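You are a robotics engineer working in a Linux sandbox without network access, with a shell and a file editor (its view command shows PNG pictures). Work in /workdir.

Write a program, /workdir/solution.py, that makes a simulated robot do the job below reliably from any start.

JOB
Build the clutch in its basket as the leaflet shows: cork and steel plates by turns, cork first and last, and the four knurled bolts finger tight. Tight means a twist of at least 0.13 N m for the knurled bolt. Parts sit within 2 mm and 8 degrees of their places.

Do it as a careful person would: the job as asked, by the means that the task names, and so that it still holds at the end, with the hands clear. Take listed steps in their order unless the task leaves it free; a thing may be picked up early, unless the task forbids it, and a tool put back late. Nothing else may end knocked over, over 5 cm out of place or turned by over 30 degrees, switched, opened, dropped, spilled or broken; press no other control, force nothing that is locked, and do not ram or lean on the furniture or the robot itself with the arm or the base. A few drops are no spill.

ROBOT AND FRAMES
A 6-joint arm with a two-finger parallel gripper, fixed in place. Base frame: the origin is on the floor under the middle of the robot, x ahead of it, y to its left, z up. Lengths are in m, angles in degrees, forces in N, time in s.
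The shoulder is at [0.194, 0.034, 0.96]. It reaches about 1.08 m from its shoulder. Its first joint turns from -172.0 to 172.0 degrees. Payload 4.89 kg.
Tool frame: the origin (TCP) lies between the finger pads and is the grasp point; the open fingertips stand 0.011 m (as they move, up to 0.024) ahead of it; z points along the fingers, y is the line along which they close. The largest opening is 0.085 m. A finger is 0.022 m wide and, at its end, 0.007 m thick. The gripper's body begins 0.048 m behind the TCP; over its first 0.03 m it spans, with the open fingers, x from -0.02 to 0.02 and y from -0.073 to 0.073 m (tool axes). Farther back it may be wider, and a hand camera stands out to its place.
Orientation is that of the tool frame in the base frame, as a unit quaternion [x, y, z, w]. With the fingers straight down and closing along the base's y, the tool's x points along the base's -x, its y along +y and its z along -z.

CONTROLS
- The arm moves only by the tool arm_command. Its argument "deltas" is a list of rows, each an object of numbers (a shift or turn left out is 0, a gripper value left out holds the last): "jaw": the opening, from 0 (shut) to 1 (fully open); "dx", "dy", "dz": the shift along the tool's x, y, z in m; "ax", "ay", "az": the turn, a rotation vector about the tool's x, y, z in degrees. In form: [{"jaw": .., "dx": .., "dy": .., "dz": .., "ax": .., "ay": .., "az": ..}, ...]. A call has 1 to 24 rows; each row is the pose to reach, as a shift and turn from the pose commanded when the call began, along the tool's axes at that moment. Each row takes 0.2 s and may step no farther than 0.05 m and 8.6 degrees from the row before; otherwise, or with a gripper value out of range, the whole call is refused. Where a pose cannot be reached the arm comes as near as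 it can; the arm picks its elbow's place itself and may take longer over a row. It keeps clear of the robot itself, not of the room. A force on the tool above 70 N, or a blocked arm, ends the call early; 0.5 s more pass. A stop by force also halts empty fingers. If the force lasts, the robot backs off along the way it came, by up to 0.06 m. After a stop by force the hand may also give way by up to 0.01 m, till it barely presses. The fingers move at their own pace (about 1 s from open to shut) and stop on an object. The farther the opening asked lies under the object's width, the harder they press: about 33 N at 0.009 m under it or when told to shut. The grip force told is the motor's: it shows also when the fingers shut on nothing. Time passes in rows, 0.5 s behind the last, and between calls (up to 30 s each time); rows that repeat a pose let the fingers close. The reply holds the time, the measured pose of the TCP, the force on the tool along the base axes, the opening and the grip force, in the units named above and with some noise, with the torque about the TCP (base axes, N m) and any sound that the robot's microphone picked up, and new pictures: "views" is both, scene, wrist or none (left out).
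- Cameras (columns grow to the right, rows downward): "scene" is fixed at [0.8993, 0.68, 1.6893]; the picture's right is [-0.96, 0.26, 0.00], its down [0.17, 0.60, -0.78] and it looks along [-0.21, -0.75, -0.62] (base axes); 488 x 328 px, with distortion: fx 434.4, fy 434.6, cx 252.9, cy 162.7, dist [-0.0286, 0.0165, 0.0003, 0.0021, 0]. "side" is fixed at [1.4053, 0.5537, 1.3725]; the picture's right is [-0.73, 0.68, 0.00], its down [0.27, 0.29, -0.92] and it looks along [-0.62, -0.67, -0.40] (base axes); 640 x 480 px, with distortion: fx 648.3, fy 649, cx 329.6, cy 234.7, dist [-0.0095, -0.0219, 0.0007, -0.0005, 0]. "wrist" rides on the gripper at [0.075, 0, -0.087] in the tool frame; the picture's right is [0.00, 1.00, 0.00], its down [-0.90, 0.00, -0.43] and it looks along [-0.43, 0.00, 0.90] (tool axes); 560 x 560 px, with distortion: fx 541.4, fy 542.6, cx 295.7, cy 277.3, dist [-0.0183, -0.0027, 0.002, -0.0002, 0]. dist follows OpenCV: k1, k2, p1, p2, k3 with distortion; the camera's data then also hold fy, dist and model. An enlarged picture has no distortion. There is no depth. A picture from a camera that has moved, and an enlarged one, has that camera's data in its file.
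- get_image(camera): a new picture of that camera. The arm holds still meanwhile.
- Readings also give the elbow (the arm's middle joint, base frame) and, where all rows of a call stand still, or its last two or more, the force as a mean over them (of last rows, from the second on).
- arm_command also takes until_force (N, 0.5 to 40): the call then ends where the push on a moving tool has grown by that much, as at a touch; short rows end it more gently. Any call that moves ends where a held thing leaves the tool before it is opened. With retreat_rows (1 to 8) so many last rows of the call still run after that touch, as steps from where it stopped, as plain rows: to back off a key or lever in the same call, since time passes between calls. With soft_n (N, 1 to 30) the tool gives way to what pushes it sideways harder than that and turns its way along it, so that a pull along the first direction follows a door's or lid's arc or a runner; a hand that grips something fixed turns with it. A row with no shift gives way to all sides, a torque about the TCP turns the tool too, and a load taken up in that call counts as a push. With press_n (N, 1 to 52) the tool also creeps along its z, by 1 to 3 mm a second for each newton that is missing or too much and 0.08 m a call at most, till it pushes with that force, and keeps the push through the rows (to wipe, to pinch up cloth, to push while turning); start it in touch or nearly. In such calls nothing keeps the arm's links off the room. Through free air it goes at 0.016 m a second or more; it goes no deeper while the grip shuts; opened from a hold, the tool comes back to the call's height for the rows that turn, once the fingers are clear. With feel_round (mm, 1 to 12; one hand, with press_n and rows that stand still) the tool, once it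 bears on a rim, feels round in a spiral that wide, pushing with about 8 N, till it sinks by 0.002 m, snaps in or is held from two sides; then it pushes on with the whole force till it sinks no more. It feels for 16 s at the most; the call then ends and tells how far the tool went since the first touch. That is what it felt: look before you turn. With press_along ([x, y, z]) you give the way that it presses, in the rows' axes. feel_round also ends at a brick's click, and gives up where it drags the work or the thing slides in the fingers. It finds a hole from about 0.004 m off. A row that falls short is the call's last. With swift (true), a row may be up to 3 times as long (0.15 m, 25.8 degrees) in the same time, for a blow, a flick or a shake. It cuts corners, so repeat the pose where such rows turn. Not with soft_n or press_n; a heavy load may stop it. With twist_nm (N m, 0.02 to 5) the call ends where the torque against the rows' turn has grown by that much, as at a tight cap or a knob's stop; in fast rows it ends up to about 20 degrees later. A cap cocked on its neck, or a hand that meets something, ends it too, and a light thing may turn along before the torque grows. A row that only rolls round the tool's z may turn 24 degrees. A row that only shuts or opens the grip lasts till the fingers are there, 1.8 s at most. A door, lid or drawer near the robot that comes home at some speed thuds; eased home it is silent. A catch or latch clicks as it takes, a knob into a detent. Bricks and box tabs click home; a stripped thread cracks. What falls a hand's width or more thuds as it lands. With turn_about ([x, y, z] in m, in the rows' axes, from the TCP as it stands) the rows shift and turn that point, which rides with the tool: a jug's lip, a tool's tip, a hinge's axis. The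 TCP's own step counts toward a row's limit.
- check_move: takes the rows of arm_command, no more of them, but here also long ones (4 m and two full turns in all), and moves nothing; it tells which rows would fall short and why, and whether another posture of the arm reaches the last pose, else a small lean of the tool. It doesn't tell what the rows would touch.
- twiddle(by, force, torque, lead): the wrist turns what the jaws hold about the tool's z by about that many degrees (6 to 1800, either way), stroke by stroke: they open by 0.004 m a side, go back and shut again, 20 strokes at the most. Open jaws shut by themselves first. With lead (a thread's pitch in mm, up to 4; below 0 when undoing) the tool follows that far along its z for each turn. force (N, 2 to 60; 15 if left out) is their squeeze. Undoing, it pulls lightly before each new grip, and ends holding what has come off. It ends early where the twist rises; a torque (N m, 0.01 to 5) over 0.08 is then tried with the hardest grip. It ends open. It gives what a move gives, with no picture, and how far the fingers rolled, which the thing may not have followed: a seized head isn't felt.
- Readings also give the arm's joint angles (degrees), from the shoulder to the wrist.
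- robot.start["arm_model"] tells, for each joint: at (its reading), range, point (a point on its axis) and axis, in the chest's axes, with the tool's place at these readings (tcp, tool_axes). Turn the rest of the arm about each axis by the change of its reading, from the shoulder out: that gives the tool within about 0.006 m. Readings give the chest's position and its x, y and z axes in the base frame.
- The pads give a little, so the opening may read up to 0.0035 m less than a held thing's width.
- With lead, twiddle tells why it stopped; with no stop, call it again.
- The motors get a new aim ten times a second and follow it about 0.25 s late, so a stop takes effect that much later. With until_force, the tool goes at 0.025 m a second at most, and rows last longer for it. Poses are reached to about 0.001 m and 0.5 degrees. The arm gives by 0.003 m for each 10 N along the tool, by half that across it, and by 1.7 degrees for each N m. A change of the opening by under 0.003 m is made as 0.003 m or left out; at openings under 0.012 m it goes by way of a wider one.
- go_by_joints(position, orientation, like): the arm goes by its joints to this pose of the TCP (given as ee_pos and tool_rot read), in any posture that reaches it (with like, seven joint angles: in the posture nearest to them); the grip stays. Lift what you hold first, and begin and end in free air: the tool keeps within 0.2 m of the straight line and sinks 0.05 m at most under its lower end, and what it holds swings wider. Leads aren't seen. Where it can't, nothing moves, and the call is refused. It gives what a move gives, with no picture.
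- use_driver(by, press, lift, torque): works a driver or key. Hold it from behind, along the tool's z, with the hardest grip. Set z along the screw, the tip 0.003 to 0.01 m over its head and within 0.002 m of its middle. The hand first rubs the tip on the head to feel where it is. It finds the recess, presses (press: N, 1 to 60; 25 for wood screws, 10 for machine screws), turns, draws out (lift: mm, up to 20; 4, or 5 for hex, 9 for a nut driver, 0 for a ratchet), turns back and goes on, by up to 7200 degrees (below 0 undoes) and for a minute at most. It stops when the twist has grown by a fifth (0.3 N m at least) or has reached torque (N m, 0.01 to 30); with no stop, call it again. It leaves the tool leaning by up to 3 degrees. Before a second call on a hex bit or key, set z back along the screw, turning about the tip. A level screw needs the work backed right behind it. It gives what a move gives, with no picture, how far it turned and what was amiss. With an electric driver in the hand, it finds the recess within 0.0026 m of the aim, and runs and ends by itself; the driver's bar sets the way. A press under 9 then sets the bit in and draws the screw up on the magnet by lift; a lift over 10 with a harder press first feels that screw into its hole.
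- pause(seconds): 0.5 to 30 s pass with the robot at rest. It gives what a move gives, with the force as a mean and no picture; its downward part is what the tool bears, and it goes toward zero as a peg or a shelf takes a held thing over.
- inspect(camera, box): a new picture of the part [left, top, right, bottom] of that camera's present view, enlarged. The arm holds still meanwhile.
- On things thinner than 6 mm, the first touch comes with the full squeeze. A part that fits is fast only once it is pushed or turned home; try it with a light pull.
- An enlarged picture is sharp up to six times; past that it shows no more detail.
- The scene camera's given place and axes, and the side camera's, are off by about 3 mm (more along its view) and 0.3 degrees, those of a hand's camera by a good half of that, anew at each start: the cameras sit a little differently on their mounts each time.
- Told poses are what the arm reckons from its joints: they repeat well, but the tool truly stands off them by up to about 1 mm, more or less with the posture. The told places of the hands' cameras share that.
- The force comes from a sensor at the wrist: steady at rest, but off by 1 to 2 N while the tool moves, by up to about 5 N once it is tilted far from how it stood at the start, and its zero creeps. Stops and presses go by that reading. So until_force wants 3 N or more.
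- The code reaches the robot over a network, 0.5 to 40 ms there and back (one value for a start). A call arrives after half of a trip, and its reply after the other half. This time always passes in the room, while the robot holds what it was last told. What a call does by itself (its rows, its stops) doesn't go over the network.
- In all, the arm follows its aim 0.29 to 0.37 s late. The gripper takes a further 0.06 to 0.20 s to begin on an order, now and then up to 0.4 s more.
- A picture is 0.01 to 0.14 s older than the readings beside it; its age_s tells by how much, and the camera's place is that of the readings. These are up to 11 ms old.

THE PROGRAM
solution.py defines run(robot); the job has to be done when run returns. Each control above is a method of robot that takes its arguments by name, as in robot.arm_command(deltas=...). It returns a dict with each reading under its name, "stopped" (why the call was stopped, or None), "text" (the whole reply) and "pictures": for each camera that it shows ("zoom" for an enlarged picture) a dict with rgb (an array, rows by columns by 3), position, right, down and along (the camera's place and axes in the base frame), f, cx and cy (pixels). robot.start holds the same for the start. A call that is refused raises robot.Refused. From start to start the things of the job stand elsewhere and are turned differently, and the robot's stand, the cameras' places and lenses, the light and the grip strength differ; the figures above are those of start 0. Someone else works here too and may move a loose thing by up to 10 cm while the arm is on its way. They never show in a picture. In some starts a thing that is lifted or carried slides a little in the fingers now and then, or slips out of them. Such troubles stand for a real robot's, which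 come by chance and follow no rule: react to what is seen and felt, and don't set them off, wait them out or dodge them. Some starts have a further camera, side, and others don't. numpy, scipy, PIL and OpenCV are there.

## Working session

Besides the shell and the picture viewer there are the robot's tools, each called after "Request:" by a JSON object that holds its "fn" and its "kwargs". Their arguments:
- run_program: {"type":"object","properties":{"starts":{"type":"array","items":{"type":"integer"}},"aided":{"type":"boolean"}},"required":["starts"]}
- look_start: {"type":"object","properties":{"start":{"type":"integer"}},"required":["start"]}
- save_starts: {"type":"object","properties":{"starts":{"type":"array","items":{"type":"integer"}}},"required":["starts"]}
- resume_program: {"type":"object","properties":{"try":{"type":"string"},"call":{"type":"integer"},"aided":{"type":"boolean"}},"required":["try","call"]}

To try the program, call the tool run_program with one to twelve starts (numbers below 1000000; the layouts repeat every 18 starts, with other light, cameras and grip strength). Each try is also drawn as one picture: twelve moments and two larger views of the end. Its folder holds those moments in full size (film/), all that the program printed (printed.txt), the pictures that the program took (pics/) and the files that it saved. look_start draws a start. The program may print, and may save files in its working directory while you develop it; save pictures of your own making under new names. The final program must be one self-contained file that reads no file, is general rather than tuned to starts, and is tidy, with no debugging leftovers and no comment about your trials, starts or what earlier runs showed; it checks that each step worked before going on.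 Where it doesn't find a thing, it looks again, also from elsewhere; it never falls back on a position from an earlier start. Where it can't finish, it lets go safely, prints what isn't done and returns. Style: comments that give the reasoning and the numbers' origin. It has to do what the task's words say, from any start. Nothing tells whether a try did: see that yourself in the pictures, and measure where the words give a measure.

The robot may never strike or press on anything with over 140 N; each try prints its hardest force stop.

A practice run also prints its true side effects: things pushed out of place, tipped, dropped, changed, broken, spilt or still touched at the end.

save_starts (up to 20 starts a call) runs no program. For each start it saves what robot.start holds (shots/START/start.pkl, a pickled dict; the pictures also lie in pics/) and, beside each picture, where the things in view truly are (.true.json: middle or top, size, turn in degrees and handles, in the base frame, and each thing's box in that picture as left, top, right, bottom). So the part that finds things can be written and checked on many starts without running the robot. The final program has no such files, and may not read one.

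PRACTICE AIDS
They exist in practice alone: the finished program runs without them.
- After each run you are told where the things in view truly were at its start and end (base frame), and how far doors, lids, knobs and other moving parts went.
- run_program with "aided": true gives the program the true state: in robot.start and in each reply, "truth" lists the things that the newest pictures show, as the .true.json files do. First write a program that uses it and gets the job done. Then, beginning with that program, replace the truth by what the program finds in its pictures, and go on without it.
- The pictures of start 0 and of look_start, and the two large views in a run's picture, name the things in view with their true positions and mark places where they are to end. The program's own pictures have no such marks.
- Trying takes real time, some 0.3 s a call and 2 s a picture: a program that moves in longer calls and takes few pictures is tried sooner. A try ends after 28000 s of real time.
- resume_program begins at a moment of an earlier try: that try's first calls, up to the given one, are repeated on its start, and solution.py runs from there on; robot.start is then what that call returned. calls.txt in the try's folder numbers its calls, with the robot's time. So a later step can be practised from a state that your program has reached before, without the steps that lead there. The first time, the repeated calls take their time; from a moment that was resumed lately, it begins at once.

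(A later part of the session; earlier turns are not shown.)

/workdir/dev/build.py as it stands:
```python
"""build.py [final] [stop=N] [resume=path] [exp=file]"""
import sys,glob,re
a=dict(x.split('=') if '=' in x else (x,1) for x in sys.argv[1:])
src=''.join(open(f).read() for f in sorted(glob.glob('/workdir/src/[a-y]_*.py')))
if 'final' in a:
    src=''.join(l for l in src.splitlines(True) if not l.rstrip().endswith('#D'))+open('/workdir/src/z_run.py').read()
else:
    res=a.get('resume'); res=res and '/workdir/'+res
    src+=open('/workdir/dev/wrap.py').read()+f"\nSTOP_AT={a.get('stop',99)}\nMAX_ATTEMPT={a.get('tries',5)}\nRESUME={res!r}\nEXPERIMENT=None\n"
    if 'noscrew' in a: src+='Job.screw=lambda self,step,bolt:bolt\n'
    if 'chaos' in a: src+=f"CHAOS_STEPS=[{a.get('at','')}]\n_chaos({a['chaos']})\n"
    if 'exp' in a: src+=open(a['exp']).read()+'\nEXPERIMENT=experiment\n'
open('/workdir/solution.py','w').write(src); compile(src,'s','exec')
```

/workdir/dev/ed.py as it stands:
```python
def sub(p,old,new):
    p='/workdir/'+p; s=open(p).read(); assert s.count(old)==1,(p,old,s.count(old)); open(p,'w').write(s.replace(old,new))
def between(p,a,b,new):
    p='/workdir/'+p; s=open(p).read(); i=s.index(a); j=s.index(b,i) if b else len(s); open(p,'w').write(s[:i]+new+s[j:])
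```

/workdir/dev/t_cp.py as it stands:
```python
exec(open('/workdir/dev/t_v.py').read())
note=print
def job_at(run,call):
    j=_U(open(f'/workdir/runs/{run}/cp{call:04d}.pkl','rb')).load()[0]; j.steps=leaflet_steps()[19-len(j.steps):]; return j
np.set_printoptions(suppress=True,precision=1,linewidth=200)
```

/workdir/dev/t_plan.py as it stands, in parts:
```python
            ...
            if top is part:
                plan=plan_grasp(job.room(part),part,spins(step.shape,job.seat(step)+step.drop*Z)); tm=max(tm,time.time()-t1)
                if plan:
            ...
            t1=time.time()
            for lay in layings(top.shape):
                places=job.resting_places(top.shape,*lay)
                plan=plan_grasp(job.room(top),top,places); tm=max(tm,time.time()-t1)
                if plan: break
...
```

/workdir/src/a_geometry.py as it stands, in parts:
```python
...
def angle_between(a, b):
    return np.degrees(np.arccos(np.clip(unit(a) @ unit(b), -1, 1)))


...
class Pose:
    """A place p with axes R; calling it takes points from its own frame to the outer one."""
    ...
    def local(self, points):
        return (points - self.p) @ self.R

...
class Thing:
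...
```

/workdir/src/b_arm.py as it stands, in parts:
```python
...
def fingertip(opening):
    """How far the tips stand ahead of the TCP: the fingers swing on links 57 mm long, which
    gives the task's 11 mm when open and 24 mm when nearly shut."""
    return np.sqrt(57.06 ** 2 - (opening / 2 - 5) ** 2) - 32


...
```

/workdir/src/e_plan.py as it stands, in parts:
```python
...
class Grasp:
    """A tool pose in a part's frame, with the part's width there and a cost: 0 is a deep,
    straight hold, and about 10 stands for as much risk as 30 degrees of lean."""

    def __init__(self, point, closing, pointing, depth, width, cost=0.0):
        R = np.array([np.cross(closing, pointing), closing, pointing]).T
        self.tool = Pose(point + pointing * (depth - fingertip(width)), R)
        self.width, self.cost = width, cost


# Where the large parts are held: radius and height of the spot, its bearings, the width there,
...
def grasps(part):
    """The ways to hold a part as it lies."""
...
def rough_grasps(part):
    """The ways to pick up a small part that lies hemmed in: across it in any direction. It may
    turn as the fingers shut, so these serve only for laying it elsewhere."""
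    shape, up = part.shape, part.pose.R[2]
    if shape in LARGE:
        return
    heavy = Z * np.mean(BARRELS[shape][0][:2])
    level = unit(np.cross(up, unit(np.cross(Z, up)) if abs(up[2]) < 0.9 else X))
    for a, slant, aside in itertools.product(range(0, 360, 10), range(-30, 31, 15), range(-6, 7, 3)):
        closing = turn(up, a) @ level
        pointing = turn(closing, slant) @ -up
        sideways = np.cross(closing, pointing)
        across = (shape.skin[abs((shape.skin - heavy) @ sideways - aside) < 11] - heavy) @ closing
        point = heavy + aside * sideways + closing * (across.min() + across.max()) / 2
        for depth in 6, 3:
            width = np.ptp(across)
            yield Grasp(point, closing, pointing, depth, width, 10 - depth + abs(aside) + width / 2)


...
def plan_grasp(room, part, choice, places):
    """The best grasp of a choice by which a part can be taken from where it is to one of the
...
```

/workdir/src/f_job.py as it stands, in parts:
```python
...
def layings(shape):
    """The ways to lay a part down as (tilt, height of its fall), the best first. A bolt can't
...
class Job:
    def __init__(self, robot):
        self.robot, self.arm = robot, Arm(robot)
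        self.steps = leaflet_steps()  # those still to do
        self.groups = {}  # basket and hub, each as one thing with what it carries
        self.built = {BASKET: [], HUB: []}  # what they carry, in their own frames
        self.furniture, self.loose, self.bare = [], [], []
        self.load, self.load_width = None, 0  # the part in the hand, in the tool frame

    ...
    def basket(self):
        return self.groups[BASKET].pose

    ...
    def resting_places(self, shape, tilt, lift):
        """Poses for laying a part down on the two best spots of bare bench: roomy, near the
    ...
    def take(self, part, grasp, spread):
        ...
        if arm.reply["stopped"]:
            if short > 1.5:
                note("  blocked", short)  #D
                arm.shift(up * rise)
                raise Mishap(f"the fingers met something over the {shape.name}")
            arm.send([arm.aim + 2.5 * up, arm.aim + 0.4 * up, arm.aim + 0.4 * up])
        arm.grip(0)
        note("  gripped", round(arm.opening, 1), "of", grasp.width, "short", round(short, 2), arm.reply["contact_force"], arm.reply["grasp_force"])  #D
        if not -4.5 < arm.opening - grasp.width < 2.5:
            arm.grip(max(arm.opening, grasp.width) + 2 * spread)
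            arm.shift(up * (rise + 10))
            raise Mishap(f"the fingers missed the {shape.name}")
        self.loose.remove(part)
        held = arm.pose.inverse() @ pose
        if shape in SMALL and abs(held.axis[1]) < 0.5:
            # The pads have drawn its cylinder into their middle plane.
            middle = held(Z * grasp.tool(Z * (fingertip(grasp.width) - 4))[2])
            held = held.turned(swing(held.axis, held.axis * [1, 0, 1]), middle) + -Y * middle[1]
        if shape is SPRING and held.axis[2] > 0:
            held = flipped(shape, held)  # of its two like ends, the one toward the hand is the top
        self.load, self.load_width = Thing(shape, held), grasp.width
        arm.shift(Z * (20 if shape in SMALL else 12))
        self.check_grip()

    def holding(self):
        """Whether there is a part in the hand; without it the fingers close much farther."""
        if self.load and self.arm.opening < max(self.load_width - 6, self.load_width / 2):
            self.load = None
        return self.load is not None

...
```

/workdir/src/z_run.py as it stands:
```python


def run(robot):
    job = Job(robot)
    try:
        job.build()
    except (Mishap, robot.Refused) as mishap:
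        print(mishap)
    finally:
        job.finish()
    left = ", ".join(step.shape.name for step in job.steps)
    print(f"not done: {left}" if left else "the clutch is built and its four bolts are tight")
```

```bash
cd /workdir && cat src/c_vision.py
```

```text
# --------------------------------------------------------------------------------------------
# Pictures, and fitting shapes to them
# --------------------------------------------------------------------------------------------

class View:
    """A picture without distortion, with its camera. Only hand pictures have an opening."""

    def __init__(self, picture, mount=Pose(), opening=None, cast=None):
        self.f, self.centre = picture["f"], np.array([picture["cx"], picture["cy"]])
        self.rgb = picture["rgb"]
        self.matrix = np.array([[self.f, 0, self.centre[0]], [0, self.f, self.centre[1]], [0, 0, 1]])
        if "dist" in picture:
            given = self.matrix * [[1, 1, 1], [1, picture["fy"] / self.f, 1], [1, 1, 1]]
            maps = cv2.initUndistortRectifyMap(given, np.array(picture["dist"]), None, self.matrix,
                                               self.rgb.shape[1::-1], cv2.CV_32FC1)
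            self.rgb = cv2.remap(self.rgb, *maps, cv2.INTER_CUBIC, borderMode=cv2.BORDER_REPLICATE)
        axes = np.array([picture["right"], picture["down"], picture["along"]]).T
        self.told = Pose(1000 * np.array(picture["position"]), Rotation.from_matrix(axes).as_matrix())
        self.camera = self.told @ mount
        self.tool = self.told @ CAMERA.inverse()
        self.opening, self.cast = opening, cast

    def project(self, points):
        c = self.camera.local(points)
        return self.centre + self.f * c[..., :2] / c[..., 2:]

    def sample_shifted(self, image, points, shifts):
        """An image's values at the points (columns) after each shift (rows); 0 out of its frame."""
        points, shifts = (np.float32(v @ self.matrix.T).T for v in (self.camera.local(points), shifts @ self.camera.R))
        u, v, depth = points[:, None] + shifts[:, :, None]
        return cv2.remap(image, u / depth, v / depth, cv2.INTER_LINEAR)

    def on_plane(self, pixels, z):
        rays = (pixels - self.centre) / self.f @ self.camera.R[:, :2].T + self.camera.axis
        return self.camera.p + rays * (z - self.camera.p[2]) / rays[..., 2:]

    def scale(self, point):
        """Pixels to the millimetre at a point."""
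        return self.f / self.camera.local(point)[2]

    def frames(self, pixels, margin=3):
        return ((pixels > margin) & (pixels < np.array(self.rgb.shape[1::-1]) - margin)).all(-1)

    def behind_fingers(self, points, margin=0.5):
        hidden = np.zeros(points.shape[:-1], bool)
        if self.opening is not None:
            eye = self.tool.local(self.camera.p)
            ray = self.tool.local(points) - eye + 1e-6
            for low, high in finger_boxes(self.opening):
                a, b = (low - margin - eye) / ray, (high + margin - eye) / ray
                enter = np.minimum(a, b).max(-1)
                hidden |= (enter < np.maximum(a, b).min(-1)) & (enter < 1)
        return hidden

    @functools.lru_cache(maxsize=10)
    def smooth(self, blur):
        return cv2.GaussianBlur(self.rgb.astype(np.float32), (0, 0), blur)

    @functools.lru_cache(maxsize=4)
    def grain(self, blur):
        """The direction of the edges (as cosine and sine of twice their normal's angle), with a
        length of 1 at a clear edge and 0 where there is none, spread out by a blur."""
        gx, gy = (cv2.Sobel(self.smooth(max(0.8, blur / 2)), cv2.CV_32F, *d) for d in ((1, 0), (0, 1)))
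        xx, yy, xy = (gx * gx).sum(2), (gy * gy).sum(2), (gx * gy).sum(2)
        faint = (36 / max(1, blur / 2)) ** 2
        return cv2.GaussianBlur(np.dstack([xx - yy, 2 * xy]) / (xx + yy + faint)[..., None], (0, 0), blur)

    def tints(self):
        """Red against green, blue against green, and brightness, as logarithms."""
        r, g, b = np.moveaxis(np.log(self.smooth(0.8) + 4), 2, 0)
        return np.dstack([r - g, b - g, g])

    def own_cast(self):
        """The light's and camera's colour cast, from the green bench, whose tints are -0.2 and
        -0.25 where steel shows grey. A warm or cold cast hardly changes their sum."""
        tints = self.tints().reshape(-1, 3)
        red, blue, light = tints.T
        green = (red + blue < -0.32) & (abs(red - blue) < 0.6) & (light > 3.6)
        return np.median(tints[green], 0) + [0.2, 0.25, 0] if green.mean() > 0.02 else np.array([0, 0, 4.7])

    def labels(self):
        """The material at each pixel. The limits lie midway between the materials' tints."""
        cast = self.own_cast() if self.cast is None else self.cast
        red, blue, light = np.moveaxis(self.tints() - cast, 2, 0)
        grey = (abs(red - 0.01) < 0.11) & (blue > -0.13)
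        labels = np.select(
            [(red > 0.36) & (blue > -0.45 * red),
             (light < -0.75) & (blue > -0.3) & (red > -0.16) | (light < -1.15) & (blue > -0.4),
             (red < -0.1) & (blue < -0.13) & (blue > -0.5),
             grey & (light < -0.12),
             grey,
             blue < -1.15,
             (red > 0.05) & (blue < np.maximum(0.3 * light - 0.62, -0.7)),
             (red > 0.17) & (blue > -1.3 * red),
             (red > 0.12) & (blue < -0.24)],
            [RED, BLACK, GREEN, DARK, GREY, YELLOW, BRASS, BROWN, WOOD], MIXED).astype(np.uint8)
        for box in [] if self.opening is None else finger_boxes(self.opening):
            corners = self.tool(list(itertools.product(*(box + [[-1.5], [1.5]]).T)))
            # What lies beside or behind the lens is out of the picture anyway.
            corners += np.outer(np.clip(10 - self.camera.local(corners)[:, 2], 0, None), self.camera.axis)
            cv2.fillConvexPoly(labels, cv2.convexHull(self.project(corners).astype(np.int32)), UNSEEN)
        return labels

    def silhouette(self, thing, margin=0.0):
        points = thing.skin
        pixels = self.project(points[self.camera.local(points)[:, 2] > 20])
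        mask = np.zeros(self.rgb.shape[:2], np.uint8)
        u, v = pixels[self.frames(pixels, 0)].astype(int).T
        mask[v, u] = 1
        scale = self.f / max(self.camera.local(points)[:, 2].min(), 80)
        size = 2 * round((0.6 * thing.shape.mesh + margin) * scale) + 1
        return cv2.dilate(mask, cv2.getStructuringElement(cv2.MORPH_ELLIPSE, (size, size))) > 0


def sample(image, pixels):
    pixels = pixels.astype(np.float32)
    return cv2.remap(image, pixels[..., 0], pixels[..., 1], cv2.INTER_LINEAR,
                     borderMode=cv2.BORDER_REPLICATE)


def visible_edges(view, shape, pose, others=(), creases=True, most=900):
    """The shape's edge samples that the camera sees, and which of them are outlines.
    `others` are things that may stand in the way."""
    point, _, n, m = shape.edges.transpose(1, 0, 2)
    sight = unit(pose.local(view.camera.p) - point)
    front_n, front_m = (n * sight).sum(1) > 0, (m * sight).sum(1) > 0
    outline = front_n != front_m
    keep = outline | (creases & front_n & front_m & ((n * m).sum(1) < 0.85))
    keep = np.flatnonzero(keep)[:most]  # the samples are stored in random order
    edges, outline, sight = shape.edges[keep], outline[keep], sight[keep]

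    world = pose(edges[:, 0])
    keep = view.frames(view.project(world)) & ~view.behind_fingers(world)
    start = edges[:, 0] + 1.5 * shape.cell * unit(edges[:, 2] + edges[:, 3])
    rays = start[:, None] + np.geomspace(1, 90, 48)[:, None] * sight[:, None]
    keep &= ~shape.holds(rays).any(1)
    for other in others:
        if level_distance(other.pose.p, pose.p) < other.shape.radius + shape.radius + 30:
            keep[keep] = ~other.shape.blocks((other.pose.inverse() @ pose)(rays[keep, 4:]))
    return edges[keep], outline[keep]


def picture_normals(view, pose, edges):
    """The pixels of edge samples, and the directions across the edges there."""
    pixel = view.project(pose(edges[:, 0]))
    along = unit(view.project(pose(edges[:, 0] + 0.1 * edges[:, 1])) - pixel)
    return pixel, along[:, ::-1] * [1, -1]


def find_edges(view, pixel, normal, reach):
    """Looks across each model edge, `reach` pixels either way, for a picture edge that runs
    the same way. Gives its offset, and a weight from 0 (none) to 1 (clear)."""
    steps = np.linspace(-1, 1, 17) * max(reach, 2.5)
    blur = 0.8 * 1.5 ** max(0, round(np.log(reach / 4) / np.log(1.5)))
    line, image = pixel[:, None] + steps[:, None] * normal[:, None], view.smooth(blur)
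    # Scaled so that a step edge gives about its height in grey levels at any blur.
    across, aslant = (
        1.25 * np.hypot(blur, 1.2) * np.linalg.norm(sample(image, line + d) - sample(image, line - d), axis=2)
        for d in (normal[:, None], normal[:, None, ::-1] * [1, -1]))
    left, mid, right = across[:, :-2], across[:, 1:-1], across[:, 2:]
    # Contrast counts only up to a point, so a near edge wins over a stronger one farther off.
    clear = np.clip(mid - 1.5 * aslant[:, 1:-1], 0, None)
    clear = clear ** 2 / (clear ** 2 + 15 ** 2) * (mid >= left) * (mid >= right)
    best = np.argmax(clear * mid ** 0.25 * np.exp(-(steps[1:-1] / steps[-1]) ** 2), axis=1)
    left, mid, right, clear = (v[np.arange(len(best)), best] for v in (left, mid, right, clear))
    between = np.clip(0.5 * (left - right) / np.minimum(left - 2 * mid + right, -1e-6), -1, 1)
    return steps[best + 1] + between * (steps[1] - steps[0]), clear


def edge_terms(view, shape, pose, reach, others):
    """Per edge sample: the point, how a shift of it changes its misfit, the misfit (mm across
    the line of sight) and the weight."""
    edges, outline = visible_edges(view, shape, pose, others, creases=reach < 2.5)
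    if not len(edges):
        return np.zeros((0, 3)), np.zeros((0, 3)), np.zeros(0), np.zeros(0)
    pixel, normal = picture_normals(view, pose, edges)
    scale = view.scale(pose(shape.middle))
    offset, clear = find_edges(view, pixel, normal, reach * scale)
    # A picture edge belongs to the nearest model edge that runs the same way, as with the
    # upper and lower edge of a thin plate.
    found = pixel + offset[:, None] * normal
    rival = cKDTree(pixel).query(found, np.minimum(np.arange(1, 5), len(pixel)))[1]
    apart = abs(((found[:, None] - pixel[rival]) * normal[rival]).sum(2))
    parallel = abs((normal[rival] * normal[:, None]).sum(2)) > 0.95
    clear = clear * ~(parallel & (apart < abs(offset[:, None]) - 0.25 * scale)).any(1)
    points = pose(edges[:, 0])
    slope = np.stack([((view.project(points + 0.01 * e) - pixel) * normal).sum(1)
                      for e in (X, Y, Z)], 1) / (0.01 * scale)
    misfit = offset / scale
    weight = clear * np.where(outline, 1, 0.7) / (1 + (misfit / max(0.4 * reach, 0.4 / scale)) ** 2)
    return points, slope, misfit, weight


EDGE_NOISE = 0.6  # mm; neighbouring samples err alike, so each counts for less than its scatter


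def refine(views, shape, pose, play, others=(), reaches=(3, 2, 1.2, 0.7, 0.5)):
    """Moves a pose till the shape's edges lie on those of the pictures. `play` tells how far
    it may be off: level, in height, in tilt and in yaw."""
    level, height, tilt, yaw = play
    stiffness = np.diag(1 / np.array([level, level, height, tilt, tilt, yaw]) ** 2)
    moved = np.zeros(6)
    for reach in np.repeat(reaches, 2):
        middle = pose(shape.middle)
        terms = [edge_terms(view, shape, pose, reach, others) for view in views]
        points, slope, misfit, weight = map(np.concatenate, zip(*terms))
        J = np.hstack([slope, np.radians(np.cross(points - middle, slope))])
        Jw = J.T * weight / EDGE_NOISE ** 2
        step = np.linalg.solve(Jw @ J + stiffness, Jw @ misfit - stiffness @ moved)
        if not shape.period:
            step[3:] -= pose.axis * (step[3:] @ pose.axis)
        moved += step
        pose = pose.turned(turn(step[3:]), middle) + step[:3]
    return pose


def support(views, shape, pose, others=(), within=0.5):
    """The share of the shape's visible outline that has a picture edge on it."""
    found = [np.zeros(5)]  # so that a few samples alone prove nothing
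    for view in views:
        edges, _ = visible_edges(view, shape, pose, others, creases=False)
        if len(edges):
            near = max(within * view.scale(pose(shape.middle)), 1.0)
            offset, clear = find_edges(view, *picture_normals(view, pose, edges), 1.5 * near)
            found.append(clear * (abs(offset) < near))
    return float(np.concatenate(found).mean())


def colour_share(views, shape, pose, others, colours):
    """The share of the shape's visible surface that has one of the colours."""
    points = pose(shape.skin[:400])
    hits = [np.zeros(3)]
    for view in views:
        rays = points[:, None] + np.arange(3, 60, 1.5)[:, None] * unit(view.camera.p - points)[:, None]
        pixels = view.project(points)
        seen = view.frames(pixels)
        for other in others:
            if level_distance(other.pose.p, pose.p) < other.shape.radius + shape.radius + 30:
                seen &= ~other.shape.blocks(other.pose.local(rays))
        labels = view.labels[tuple(np.rint(pixels[seen]).astype(int).T[::-1])]
        hits.append(np.isin(labels[labels != UNSEEN], colours))
    return float(np.concatenate(hits).mean())


def best_guesses(views, shape, guesses, shifts, blur, others=(), count=4):
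    """Tries each guessed pose at each shift (the same for all, or a set for each), by edges
    and colour; gives the best few."""
    shifts = np.broadcast_to(shifts, (len(guesses), *np.shape(shifts)[-2:]))
    scores = np.zeros(shifts.shape[:2])
    for view in views:
        grain = view.grain(round(max(blur * view.scale(guesses[0](shape.middle)), 0.8), 1))
        paint = cv2.blur(np.isin(view.labels, shape.colours).astype(np.float32), (3, 3))
        for score, pose, its_shifts in zip(scores, guesses, shifts):
            edges = visible_edges(view, shape, pose, others, most=160)[0][:70]
            if len(edges) > 10:
                _, normal = picture_normals(view, pose, edges)
                double = np.stack([normal[:, 0] ** 2 - normal[:, 1] ** 2, 2 * normal.prod(1)], 1)
                grains = view.sample_shifted(grain, pose(edges[:, 0]), its_shifts)
                score += grains.reshape(len(score), -1) @ np.float32(double.ravel()) / len(edges)
                score += 0.5 * view.sample_shifted(paint, pose(shape.skin[:40]), its_shifts).mean(1)
    return [guesses[i] + shifts[i, scores[i].argmax()] for i in np.argsort(-scores.max(1))[:count]]


def calibrate(views, pose):
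    """Fits the camera's place on its mount together with the basket's pose, from views of the
    basket with the tool turned and leaning in different ways."""
    # The task gives the mount's error as about 1.5 mm and 0.15 degrees.
    stiffness = np.diag(1 / np.array([20, 20, 20, 0.05, 0.05, 3, 2, 2, 2, 0.2, 0.2, 0.2]) ** 2)
    moved, mount = np.zeros(12), Pose()
    for reach in np.repeat((4, 3, 2, 1.2, 0.7, 0.5), 2):
        H, g = stiffness.copy(), -stiffness @ moved
        for view in views:
            points, slope, misfit, weight = edge_terms(view, BASKET, pose, reach, ())
            eye = view.camera
            J = np.hstack([slope, np.radians(np.cross(points - pose.p, slope)), -slope @ eye.R,
                           -np.radians(np.cross(points - eye.p, slope)) @ eye.R])
            Jw = J.T * weight / EDGE_NOISE ** 2
            H, g = H + Jw @ J, g + Jw @ misfit
        step = np.linalg.solve(H, g)
        moved += step
        pose = pose.turned(turn(step[3:6]), pose.p) + step[:3]
        mount = mount @ Pose(step[6:9], turn(step[9:]))
        for view in views:
            view.camera = view.told @ mount
    return upright(pose.p, pose.yaw), mount
```

```bash
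cd /workdir && cat > /tmp/e.py <<'EOF'
exec(open('/workdir/dev/ed.py').read())
sub('src/e_plan.py','''    """A tool pose in a part's frame, with the part's width there and a cost: 0 is a deep,
    straight hold, and about 10 stands for as much risk as 30 degrees of lean."""

    def __init__(self, point, closing, pointing, depth, width, cost=0.0):
        R = np.array([np.cross(closing, pointing), closing, pointing]).T
        self.tool = Pose(point + pointing * (depth - fingertip(width)), R)
        self.width, self.cost = width, cost
''','''    """A tool pose in a part's frame, with the part's width there and a cost: 0 is a deep,
    straight hold, and about 10 stands for as much risk as 30 degrees of lean. Fingers that
    shut farther than `least` don't have the part."""

    def __init__(self, point, closing, pointing, depth, width, cost, least=None):
        R = np.array([np.cross(closing, pointing), closing, pointing]).T
        self.tool = Pose(point + pointing * (depth - fingertip(width)), R)
        self.width, self.cost, self.least = width, cost, least or max(width - 5, width / 2)
''')
sub('src/e_plan.py','10 - depth + abs(aside) + width / 2)','10 - depth + abs(aside) + width / 2, least=3)')
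sub('src/f_job.py','if not -4.5 < arm.opening - grasp.width < 2.5:','if not grasp.least < arm.opening < grasp.width + 2.5:')
sub('src/f_job.py','self.load, self.load_width = Thing(shape, held), grasp.width','self.load, self.grasp = Thing(shape, held), grasp')
sub('src/f_job.py','self.load, self.load_width = None, 0  # the part in the hand, in the tool frame','self.load = self.grasp = None  # the part in the hand (in the tool frame) and its hold')
sub('src/f_job.py','if self.load and self.arm.opening < max(self.load_width - 6, self.load_width / 2):','if self.load and self.arm.opening < self.grasp.least:')
sub('dev/t_plan.py','plan_grasp(job.room(part),part,spins','plan_grasp(job.room(part),part,grasps(part),spins')
sub('dev/t_plan.py','''            for lay in layings(top.shape):
                places=job.resting_places(top.shape,*lay)
                plan=plan_grasp(job.room(top),top,places); tm''','''            for ch,lay in itertools.product((list(grasps(top)),list(rough_grasps(top))),layings(top.shape)):
                places=job.resting_places(top.shape,*lay)
                plan=plan_grasp(job.room(top),top,ch,places); tm''')
EOF
python3 /tmp/e.py && python3 dev/build.py && cat dev/t_v.py | head -20 && cat > /tmp/t.py <<'EOF'
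exec(open('/workdir/dev/t_cp.py').read())
import time
job=job_at('027_start14',679)
part=job.loose[2]; print(part.shape.name,job.basket.local(part.centre),angle_between(part.pose.axis,Z))
room=job.room(part)
for choice in list(grasps(part)), list(rough_grasps(part)):
    for tilt,lift in layings(part.shape):
        t=time.time()
        plan=plan_grasp(room,part,choice,job.resting_places(part.shape,tilt,lift))
        print(len(choice),tilt,lift,plan and (plan[0].width,plan[1],plan[0].cost),round(time.time()-t,1))
        if plan: break
EOF
python3 /tmp/t.py
```

```text
__name__='x'
exec(open('/workdir/dev/show.py').read())
def crop(v,p,r=20,size=390):
    c=v.project(p); h=r*v.scale(p); k=size/(2*h)
    M=np.array([[k,0,size/2-k*c[0]],[0,k,size/2-k*c[1]]]); return cv2.warpAffine(bgr(v),M,(size,size),flags=cv2.INTER_CUBIC),M
def crops(items,r=20,cols=4,draw=True,size=390,out='m1'):
    ims=[]
    for v,t,*o in items:
        im,M=crop(v,t.centre,r,size)
        if draw:
            e,_=visible_edges(v,t.shape,t.pose,o[0] if o else ())
            for p in v.project(t.pose(e[:,0]))@M[:,:2].T+M[:,2] if len(e) else []: cv2.circle(im,tuple(int(round(c*16)) for c in p),16,(255,0,255),-1,cv2.LINE_AA,4)
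        ims.append(im)
    while len(ims)%cols: ims.append(0*ims[0])
    cv2.imwrite(f'/workdir/pics/{out}.png',np.vstack([np.hstack(ims[i:i+cols]) for i in range(0,len(ims),cols)]))
bolt [172.2 466.4  16.6] 89.83789115813742
   grasp cost 90 of 5380
5380 90 1 None 3.0
   grasp cost 90 of 5380
5380 90 4 None 2.9
   grasp cost 90 of 5380
5380 110 2 None 2.8
   grasp cost 90 of 5380
5380 90 8 None 2.9
   grasp cost 90 of 5380
5380 55 1 None 2.6
   grasp cost 90 of 5380
5380 30 1 None 2.3
   grasp cost 19.6 of 1800
1800 90 1 (np.float64(26.830606799412273), 4.5, np.float64(17.415303399706136)) 0.2
```

```bash
cd /workdir && python3 dev/build.py noscrew chaos=0.35 at=13,14,17,18
```

```text
(no output)
```

Request:
{"fn": "run_program", "kwargs": {"starts": [19,20,23,28,31,32,34,35]}}

```text
start 19: the program ran to its end; ended at 1072 s after 636 calls; force stops 0; side effects: none; picture: runs/028_start19/film.png
truly, at the start (base frame, m): thrust washer middle [0.669, -0.646, 0.759], turned -138.0 degrees; clutch hub middle [0.409, -0.481, 0.764], turned 107.0 degrees; pressure plate middle [0.309, -0.776, 0.765], turned 31.0 degrees; cork plate middle [0.66, -0.278, 0.759], turned -135.0 degrees; steel plate middle [0.314, -0.618, 0.759], turned -136.0 degrees; cork plate middle [0.554, -0.384, 0.759], turned -135.0 degrees; steel plate middle [0.207, -0.723, 0.759], turned -136.0 degrees; cork plate middle [0.762, -0.38, 0.759], turned -135.0 degrees; steel plate middle [0.415, -0.721, 0.759], turned -136.0 degrees; cork plate middle [0.656, -0.486, 0.759], turned -135.0 degrees; thrust button middle [0.502, -0.503, 0.748], turned -18.0 degrees; clutch spring middle [0.918, -0.276, 0.752], turned 165.0 degrees; clutch spring middle [0.959, -0.42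, 0.752], turned -154.0 degrees; clutch spring middle [0.852, -0.16, 0.752], turned 134.0 degrees; clutch spring middle [0.847, -0.219, 0.752], turned -169.0 degrees; knurled bolt middle [0.104, -0.764, 0.751], turned 119.0 degrees
truly, at the end (base frame, m): thrust washer middle [0.527, -0.597, 0.775], turned -138.0 degrees; clutch hub middle [0.527, -0.597, 0.8], turned 135.0 degrees; pressure plate middle [0.527, -0.598, 0.806], turned 45.0 degrees; cork plate middle [0.527, -0.597, 0.796], turned -135.0 degrees; steel plate middle [0.527, -0.597, 0.784], turned -135.0 degrees; cork plate middle [0.527, -0.597, 0.786], turned -135.0 degrees; steel plate middle [0.527, -0.597, 0.789], turned -134.0 degrees; cork plate middle [0.527, -0.598, 0.781], turned -135.0 degrees; steel plate middle [0.527, -0.597, 0.794], turned -135.0 degrees; cork plate middle [0.527, -0.597, 0.791], turned -135.0 degrees; thrust button middle [0.527, -0.598, 0.813], turned -13.0 degrees; clutch spring middle [0.527, -0.623, 0.814], turned 75.0 degrees; clutch spring middle [0.501, -0.597, 0.814], turned -154.0 degrees; clutch spring middle [0.553, -0.597, 0.814], turned 29.0 degrees; clutch spring middle [0.527, -0.572, 0.814], turned 173.0 degrees; knurled bolt middle [0.527, -0.571, 0.829], turned 32.0 degrees
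spring: forced drop
spring: forced drop
bolt: forced drop
steps left 0

start 20: the program ran to its end; ended at 1278 s after 761 calls; force stops 0; side effects: none; picture: runs/028_start20/film.png
truly, at the start (base frame, m): thrust washer middle [0.649, -0.58, 0.759], turned -140.0 degrees; clutch hub middle [0.377, -0.446, 0.764], turned -76.0 degrees; pressure plate middle [0.278, -0.755, 0.765], turned 109.0 degrees; cork plate middle [0.624, -0.242, 0.759], turned -135.0 degrees; steel plate middle [0.284, -0.585, 0.759], turned -133.0 degrees; cork plate middle [0.518, -0.348, 0.759], turned -135.0 degrees; steel plate middle [0.181, -0.695, 0.759], turned -133.0 degrees; cork plate middle [0.726, -0.344, 0.759], turned -135.0 degrees; steel plate middle [0.389, -0.684, 0.759], turned -133.0 degrees; cork plate middle [0.62, -0.45, 0.759], turned -135.0 degrees; thrust button middle [0.632, -0.523, 0.75], turned 128.0 degrees; clutch spring middle [0.533, -0.215, 0.752], turned -129.0 degrees; clutch spring middle [0.818, -0.387, 0.752], turned 107.0 degrees; clutch spring middle [0.886, -0.436, 0.752], turned -49.0 degrees; clutch spring middle [0.799, -0.15, 0.752], turned -88.0 degrees; knurled bolt middle [0.052, -0.686, 0.749], turned 173.0 degrees
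truly, at the end (base frame, m): thrust washer middle [0.491, -0.563, 0.775], turned -155.0 degrees; clutch hub middle [0.491, -0.562, 0.8], turned -45.0 degrees; pressure plate middle [0.492, -0.563, 0.806], turned 135.0 degrees; cork plate middle [0.491, -0.562, 0.796], turned -135.0 degrees; steel plate middle [0.491, -0.562, 0.784], turned -135.0 degrees; cork plate middle [0.491, -0.562, 0.791], turned -135.0 degrees; steel plate middle [0.492, -0.562, 0.789], turned -135.0 degrees; cork plate middle [0.492, -0.562, 0.781], turned -135.0 degrees; steel plate middle [0.492, -0.562, 0.794], turned -135.0 degrees; cork plate middle [0.491, -0.562, 0.786], turned -135.0 degrees; thrust button middle [0.491, -0.562, 0.813], turned -161.0 degrees; clutch spring middle [0.492, -0.535, 0.814], turned -11.0 degrees; clutch spring middle [0.492, -0.588, 0.814], turned -35.0 degrees; clutch spring middle [0.465, -0.562, 0.814], turned -144.0 degrees; clutch spring middle [0.518, -0.562, 0.814], turned -135.0 degrees; knurled bolt middle [0.491, -0.588, 0.829], turned 134.0 degrees
spring: forced drop
bolt: the bolt doesn't go in
bolt: forced drop
bolt: the bolt isn't in its seat
steps left 0

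start 23: the program ran to its end; ended at 875 s after 548 calls; force stops 0; side effects: none; picture: runs/028_start23/film.png
truly, at the start (base frame, m): thrust washer middle [0.699, -0.461, 0.759], turned -132.0 degrees; clutch hub middle [0.396, -0.309, 0.764], turned -101.0 degrees; pressure plate middle [0.351, -0.638, 0.767], turned 133.0 degrees; cork plate middle [0.66, -0.136, 0.759], turned -135.0 degrees; steel plate middle [0.313, -0.483, 0.759], turned -135.0 degrees; cork plate middle [0.554, -0.242, 0.759], turned -135.0 degrees; steel plate middle [0.207, -0.589, 0.759], turned -135.0 degrees; cork plate middle [0.762, -0.238, 0.759], turned -135.0 degrees; steel plate middle [0.415, -0.585, 0.759], turned -135.0 degrees; cork plate middle [0.656, -0.344, 0.759], turned -135.0 degrees; thrust button middle [0.33, -0.492, 0.758], turned 78.0 degrees; clutch spring middle [0.596, -0.067, 0.752], turned -125.0 degrees; clutch spring middle [0.856, -0.283, 0.752], turned -80.0 degrees; clutch spring middle [0.811, -0.465, 0.752], turned 112.0 degrees; clutch spring middle [0.766, -0.435, 0.752], turned 37.0 degrees; knurled bolt middle [0.079, -0.668, 0.749], turned -6.0 degrees
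truly, at the end (base frame, m): thrust washer middle [0.527, -0.456, 0.775], turned -147.0 degrees; clutch hub middle [0.527, -0.456, 0.8], turned -135.0 degrees; pressure plate middle [0.527, -0.456, 0.806], turned 135.0 degrees; cork plate middle [0.526, -0.456, 0.791], turned -135.0 degrees; steel plate middle [0.527, -0.456, 0.789], turned -135.0 degrees; cork plate middle [0.526, -0.456, 0.796], turned -135.0 degrees; steel plate middle [0.526, -0.456, 0.784], turned -135.0 degrees; cork plate middle [0.527, -0.456, 0.781], turned -135.0 degrees; steel plate middle [0.527, -0.456, 0.794], turned -135.0 degrees; cork plate middle [0.527, -0.456, 0.786], turned -135.0 degrees; thrust button middle [0.527, -0.456, 0.813], turned 95.0 degrees; clutch spring middle [0.526, -0.43, 0.814], turned 105.0 degrees; clutch spring middle [0.528, -0.482, 0.814], turned -79.0 degrees; clutch spring middle [0.502, -0.455, 0.814], turned 55.0 degrees; clutch spring middle [0.553, -0.456, 0.814], turned 113.0 degrees; knurled bolt middle [0.527, -0.43, 0.829], turned 86.0 degrees
spring: forced drop
steps left 0

start 28: the program ran to its end; ended at 1053 s after 623 calls; force stops 0; side effects: none; picture: runs/028_start28/film.png
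truly, at the start (base frame, m): thrust washer middle [0.788, -0.501, 0.759], turned -128.0 degrees; clutch hub middle [0.482, -0.414, 0.764], turned 55.0 degrees; pressure plate middle [0.424, -0.722, 0.767], turned 176.0 degrees; cork plate middle [0.729, -0.207, 0.759], turned -137.0 degrees; steel plate middle [0.384, -0.554, 0.759], turned -135.0 degrees; cork plate middle [0.619, -0.309, 0.759], turned -137.0 degrees; steel plate middle [0.278, -0.66, 0.759], turned -135.0 degrees; cork plate middle [0.827, -0.312, 0.759], turned -137.0 degrees; steel plate middle [0.486, -0.655, 0.759], turned -135.0 degrees; cork plate middle [0.717, -0.414, 0.759], turned -137.0 degrees; thrust button middle [0.466, -0.841, 0.75], turned 46.0 degrees; clutch spring middle [0.953, -0.416, 0.752], turned -164.0 degrees; clutch spring middle [0.817, -0.009, 0.752], turned -114.0 degrees; clutch spring middle [0.968, -0.168, 0.752], turned 176.0 degrees; clutch spring middle [0.955, -0.273, 0.752], turned -168.0 degrees; knurled bolt middle [0.195, -0.631, 0.749], turned -138.0 degrees
truly, at the end (base frame, m): thrust washer middle [0.598, -0.527, 0.775], turned -143.0 degrees; clutch hub middle [0.598, -0.526, 0.8], turned 45.0 degrees; pressure plate middle [0.598, -0.526, 0.806], turned -135.0 degrees; cork plate middle [0.598, -0.526, 0.791], turned -135.0 degrees; steel plate middle [0.598, -0.527, 0.784], turned -135.0 degrees; cork plate middle [0.598, -0.526, 0.796], turned -135.0 degrees; steel plate middle [0.597, -0.527, 0.789], turned -136.0 degrees; cork plate middle [0.598, -0.527, 0.781], turned -135.0 degrees; steel plate middle [0.598, -0.526, 0.794], turned -135.0 degrees; cork plate middle [0.598, -0.526, 0.786], turned -135.0 degrees; thrust button middle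 [0.598, -0.526, 0.813], turned 59.0 degrees; clutch spring middle [0.572, -0.527, 0.814], turned -179.0 degrees; clutch spring middle [0.598, -0.5, 0.814], turned -175.0 degrees; clutch spring middle [0.624, -0.526, 0.814], turned 145.0 degrees; clutch spring middle [0.597, -0.553, 0.814], turned 161.0 degrees; knurled bolt middle [0.598, -0.552, 0.829], turned -128.0 degrees
spring: the spring has been moved
bolt: the fingers missed the bolt
steps left 0

start 31: the program ran to its end; ended at 1026 s after 651 calls; force stops 0; side effects: none; picture: runs/028_start31/film.png
truly, at the start (base frame, m): thrust washer middle [0.659, -0.415, 0.759], turned -130.0 degrees; clutch hub middle [0.363, -0.348, 0.764], turned 75.0 degrees; pressure plate middle [0.297, -0.682, 0.759], turned -49.0 degrees; cork plate middle [0.589, -0.136, 0.759], turned -135.0 degrees; steel plate middle [0.232, -0.454, 0.759], turned -134.0 degrees; cork plate middle [0.483, -0.242, 0.759], turned -135.0 degrees; steel plate middle [0.128, -0.561, 0.759], turned -134.0 degrees; cork plate middle [0.691, -0.238, 0.759], turned -135.0 degrees; steel plate middle [0.336, -0.554, 0.759], turned -134.0 degrees; cork plate middle [0.585, -0.344, 0.759], turned -135.0 degrees; thrust button middle [0.343, -0.562, 0.758], turned 63.0 degrees; clutch spring middle [0.45, -0.158, 0.752], turned -178.0 degrees; clutch spring middle [0.736, -0.066, 0.76], turned -150.0 degrees; clutch spring middle [0.643, 0.045, 0.752], turned -41.0 degrees; clutch spring middle [0.698, -0.028, 0.748], turned 34.0 degrees; knurled bolt middle [0.008, -0.721, 0.749], turned -7.0 degrees
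truly, at the end (base frame, m): thrust washer middle [0.457, -0.456, 0.775], turned -145.0 degrees; clutch hub middle [0.456, -0.456, 0.8], turned 45.0 degrees; pressure plate middle [0.456, -0.456, 0.806], turned -45.0 degrees; cork plate middle [0.456, -0.456, 0.796], turned -135.0 degrees; steel plate middle [0.456, -0.456, 0.794], turned -135.0 degrees; cork plate middle [0.456, -0.456, 0.791], turned -135.0 degrees; steel plate middle [0.457, -0.456, 0.789], turned -135.0 degrees; cork plate middle [0.456, -0.456, 0.786], turned -135.0 degrees; steel plate middle [0.456, -0.456, 0.784], turned -135.0 degrees; cork plate middle [0.456, -0.456, 0.781], turned -135.0 degrees; thrust button middle [0.455, -0.455, 0.813], turned 163.0 degrees; clutch spring middle [0.431, -0.456, 0.814], turned 153.0 degrees; clutch spring middle [0.456, -0.431, 0.814], turned 106.0 degrees; clutch spring middle [0.456, -0.482, 0.814], turned -8.0 degrees; clutch spring middle [0.482, -0.456, 0.814], turned 48.0 degrees; knurled bolt middle [0.456, -0.43, 0.829], turned 157.0 degrees
thrust washer: the thrust washer isn't in its seat
thrust button: the thrust button doesn't go in
bolt: forced drop
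bolt: the fingers met something over the bolt
steps left 0

start 32: the program ran to its end; ended at 925 s after 565 calls; force stops 0; side effects: none; picture: runs/028_start32/film.png
truly, at the start (base frame, m): thrust washer middle [0.62, -0.461, 0.759], turned -124.0 degrees; clutch hub middle [0.381, -0.279, 0.764], turned -53.0 degrees; pressure plate middle [0.271, -0.559, 0.764], turned 91.0 degrees; cork plate middle [0.624, -0.101, 0.759], turned -135.0 degrees; steel plate middle [0.29, -0.421, 0.759], turned -145.0 degrees; cork plate middle [0.518, -0.207, 0.759], turned -135.0 degrees; steel plate middle [0.167, -0.507, 0.759], turned -145.0 degrees; cork plate middle [0.726, -0.203, 0.759], turned -135.0 degrees; steel plate middle [0.373, -0.538, 0.759], turned -145.0 degrees; cork plate middle [0.62, -0.309, 0.759], turned -135.0 degrees; thrust button middle [0.561, -0.524, 0.758], turned 116.0 degrees; clutch spring middle [0.879, -0.164, 0.752], turned -175.0 degrees; clutch spring middle [0.562, -0.032, 0.752], turned 66.0 degrees; clutch spring middle [0.901, -0.278, 0.752], turned 67.0 degrees; clutch spring middle [0.804, 0.035, 0.752], turned -144.0 degrees; knurled bolt middle [-0.025, -0.611, 0.749], turned 164.0 degrees
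truly, at the end (base frame, m): thrust washer middle [0.492, -0.42, 0.775], turned -123.0 degrees; clutch hub middle [0.492, -0.42, 0.8], turned -45.0 degrees; pressure plate middle [0.492, -0.421, 0.806], turned 135.0 degrees; cork plate middle [0.492, -0.42, 0.796], turned -135.0 degrees; steel plate middle [0.492, -0.42, 0.789], turned -134.0 degrees; cork plate middle [0.492, -0.42, 0.791], turned -135.0 degrees; steel plate middle [0.492, -0.421, 0.784], turned -135.0 degrees; cork plate middle [0.492, -0.42, 0.781], turned -135.0 degrees; steel plate middle [0.491, -0.421, 0.794], turned -135.0 degrees; cork plate middle [0.491, -0.421, 0.786], turned -135.0 degrees; thrust button middle [0.492, -0.42, 0.813], turned 117.0 degrees; clutch spring middle [0.492, -0.446, 0.814], turned 140.0 degrees; clutch spring middle [0.518, -0.42, 0.814], turned 66.0 degrees; clutch spring middle [0.466, -0.421, 0.814], turned 53.0 degrees; clutch spring middle [0.492, -0.394, 0.814], turned 156.0 degrees; knurled bolt middle [0.518, -0.42, 0.829], turned -174.0 degrees
bolt: forced drop
steps left 0

start 34: the program ran to its end; ended at 897 s after 555 calls; force stops 0; side effects: none; picture: runs/028_start34/film.png
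truly, at the start (base frame, m): thrust washer middle [0.734, -0.574, 0.759], turned -133.0 degrees; clutch hub middle [0.458, -0.46, 0.764], turned -132.0 degrees; pressure plate middle [0.383, -0.788, 0.761], turned -157.0 degrees; cork plate middle [0.653, -0.235, 0.759], turned -129.0 degrees; steel plate middle [0.322, -0.563, 0.759], turned -130.0 degrees; cork plate middle [0.559, -0.353, 0.759], turned -129.0 degrees; steel plate middle [0.225, -0.677, 0.759], turned -130.0 degrees; cork plate middle [0.765, -0.325, 0.759], turned -129.0 degrees; steel plate middle [0.432, -0.656, 0.759], turned -130.0 degrees; cork plate middle [0.672, -0.442, 0.759], turned -129.0 degrees; thrust button middle [0.735, -0.542, 0.758], turned 81.0 degrees; clutch spring middle [0.815, -0.082, 0.752], turned -118.0 degrees; clutch spring middle [0.852, -0.069, 0.752], turned -147.0 degrees; clutch spring middle [0.777, -0.511, 0.752], turned 155.0 degrees; clutch spring middle [0.907, -0.15, 0.752], turned 136.0 degrees; knurled bolt middle [0.09, -0.722, 0.749], turned -80.0 degrees
truly, at the end (base frame, m): thrust washer middle [0.562, -0.562, 0.775], turned -149.0 degrees; clutch hub middle [0.563, -0.562, 0.8], turned -135.0 degrees; pressure plate middle [0.563, -0.562, 0.806], turned -135.0 degrees; cork plate middle [0.562, -0.562, 0.796], turned -135.0 degrees; steel plate middle [0.562, -0.562, 0.784], turned -135.0 degrees; cork plate middle [0.562, -0.562, 0.791], turned -135.0 degrees; steel plate middle [0.562, -0.562, 0.789], turned -135.0 degrees; cork plate middle [0.562, -0.561, 0.781], turned -135.0 degrees; steel plate middle [0.563, -0.562, 0.794], turned -135.0 degrees; cork plate middle [0.562, -0.562, 0.786], turned -135.0 degrees; thrust button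 middle [0.563, -0.562, 0.813], turned 68.0 degrees; clutch spring middle [0.563, -0.536, 0.814], turned -164.0 degrees; clutch spring middle [0.589, -0.562, 0.814], turned 168.0 degrees; clutch spring middle [0.537, -0.562, 0.814], turned 50.0 degrees; clutch spring middle [0.563, -0.588, 0.814], turned 168.0 degrees; knurled bolt middle [0.563, -0.588, 0.829], turned 42.0 degrees
spring: the spring has been moved
steps left 0

start 35: the program ran to its end; ended at 1177 s after 765 calls; force stops 0; side effects: none; picture: runs/028_start35/film.png
truly, at the start (base frame, m): thrust washer middle [0.747, -0.392, 0.759], turned -131.0 degrees; clutch hub middle [0.459, -0.255, 0.764], turned -46.0 degrees; pressure plate middle [0.418, -0.638, 0.758], turned 78.0 degrees; cork plate middle [0.73, -0.066, 0.759], turned -135.0 degrees; steel plate middle [0.386, -0.392, 0.759], turned -140.0 degrees; cork plate middle [0.624, -0.172, 0.759], turned -135.0 degrees; steel plate middle [0.27, -0.488, 0.759], turned -140.0 degrees; cork plate middle [0.832, -0.167, 0.759], turned -135.0 degrees; steel plate middle [0.477, -0.503, 0.759], turned -140.0 degrees; cork plate middle [0.726, -0.274, 0.759], turned -135.0 degrees; thrust button middle [0.316, -0.389, 0.758], turned 97.0 degrees; clutch spring middle [0.762, 0.073, 0.752], turned -38.0 degrees; clutch spring middle [0.958, -0.26, 0.752], turned 139.0 degrees; clutch spring middle [1.026, -0.214, 0.752], turned -173.0 degrees; clutch spring middle [0.593, -0.084, 0.752], turned -26.0 degrees; knurled bolt middle [0.154, -0.609, 0.757], turned -131.0 degrees
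truly, at the end (base frame, m): thrust washer middle [0.598, -0.385, 0.775], turned -147.0 degrees; clutch hub middle [0.598, -0.385, 0.8], turned -45.0 degrees; pressure plate middle [0.598, -0.385, 0.806], turned 135.0 degrees; cork plate middle [0.598, -0.386, 0.796], turned -135.0 degrees; steel plate middle [0.597, -0.386, 0.794], turned -135.0 degrees; cork plate middle [0.597, -0.385, 0.786], turned -135.0 degrees; steel plate middle [0.598, -0.385, 0.784], turned -135.0 degrees; cork plate middle [0.598, -0.386, 0.791], turned -135.0 degrees; steel plate middle [0.598, -0.385, 0.789], turned -135.0 degrees; cork plate middle [0.598, -0.386, 0.781], turned -135.0 degrees; thrust button middle [0.598, -0.386, 0.813], turned 111.0 degrees; clutch spring middle [0.623, -0.386, 0.814], turned -113.0 degrees; clutch spring middle [0.598, -0.411, 0.814], turned 108.0 degrees; clutch spring middle [0.572, -0.385, 0.814], turned 172.0 degrees; clutch spring middle [0.598, -0.36, 0.814], turned -87.0 degrees; knurled bolt middle [0.154, -0.609, 0.757], turned -131.0 degrees
thrust washer: the thrust washer isn't in its seat
thrust washer: no way to take the thrust washer
thrust washer: no way to take the thrust washer
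hub: no way to take the thrust washer
spring: the spring has been moved
bolt: the bolt has been moved
bolt: the bolt has been moved
bolt: the bolt has been moved
bolt: the bolt has been moved
bolt: the bolt has been moved
steps left 1
```

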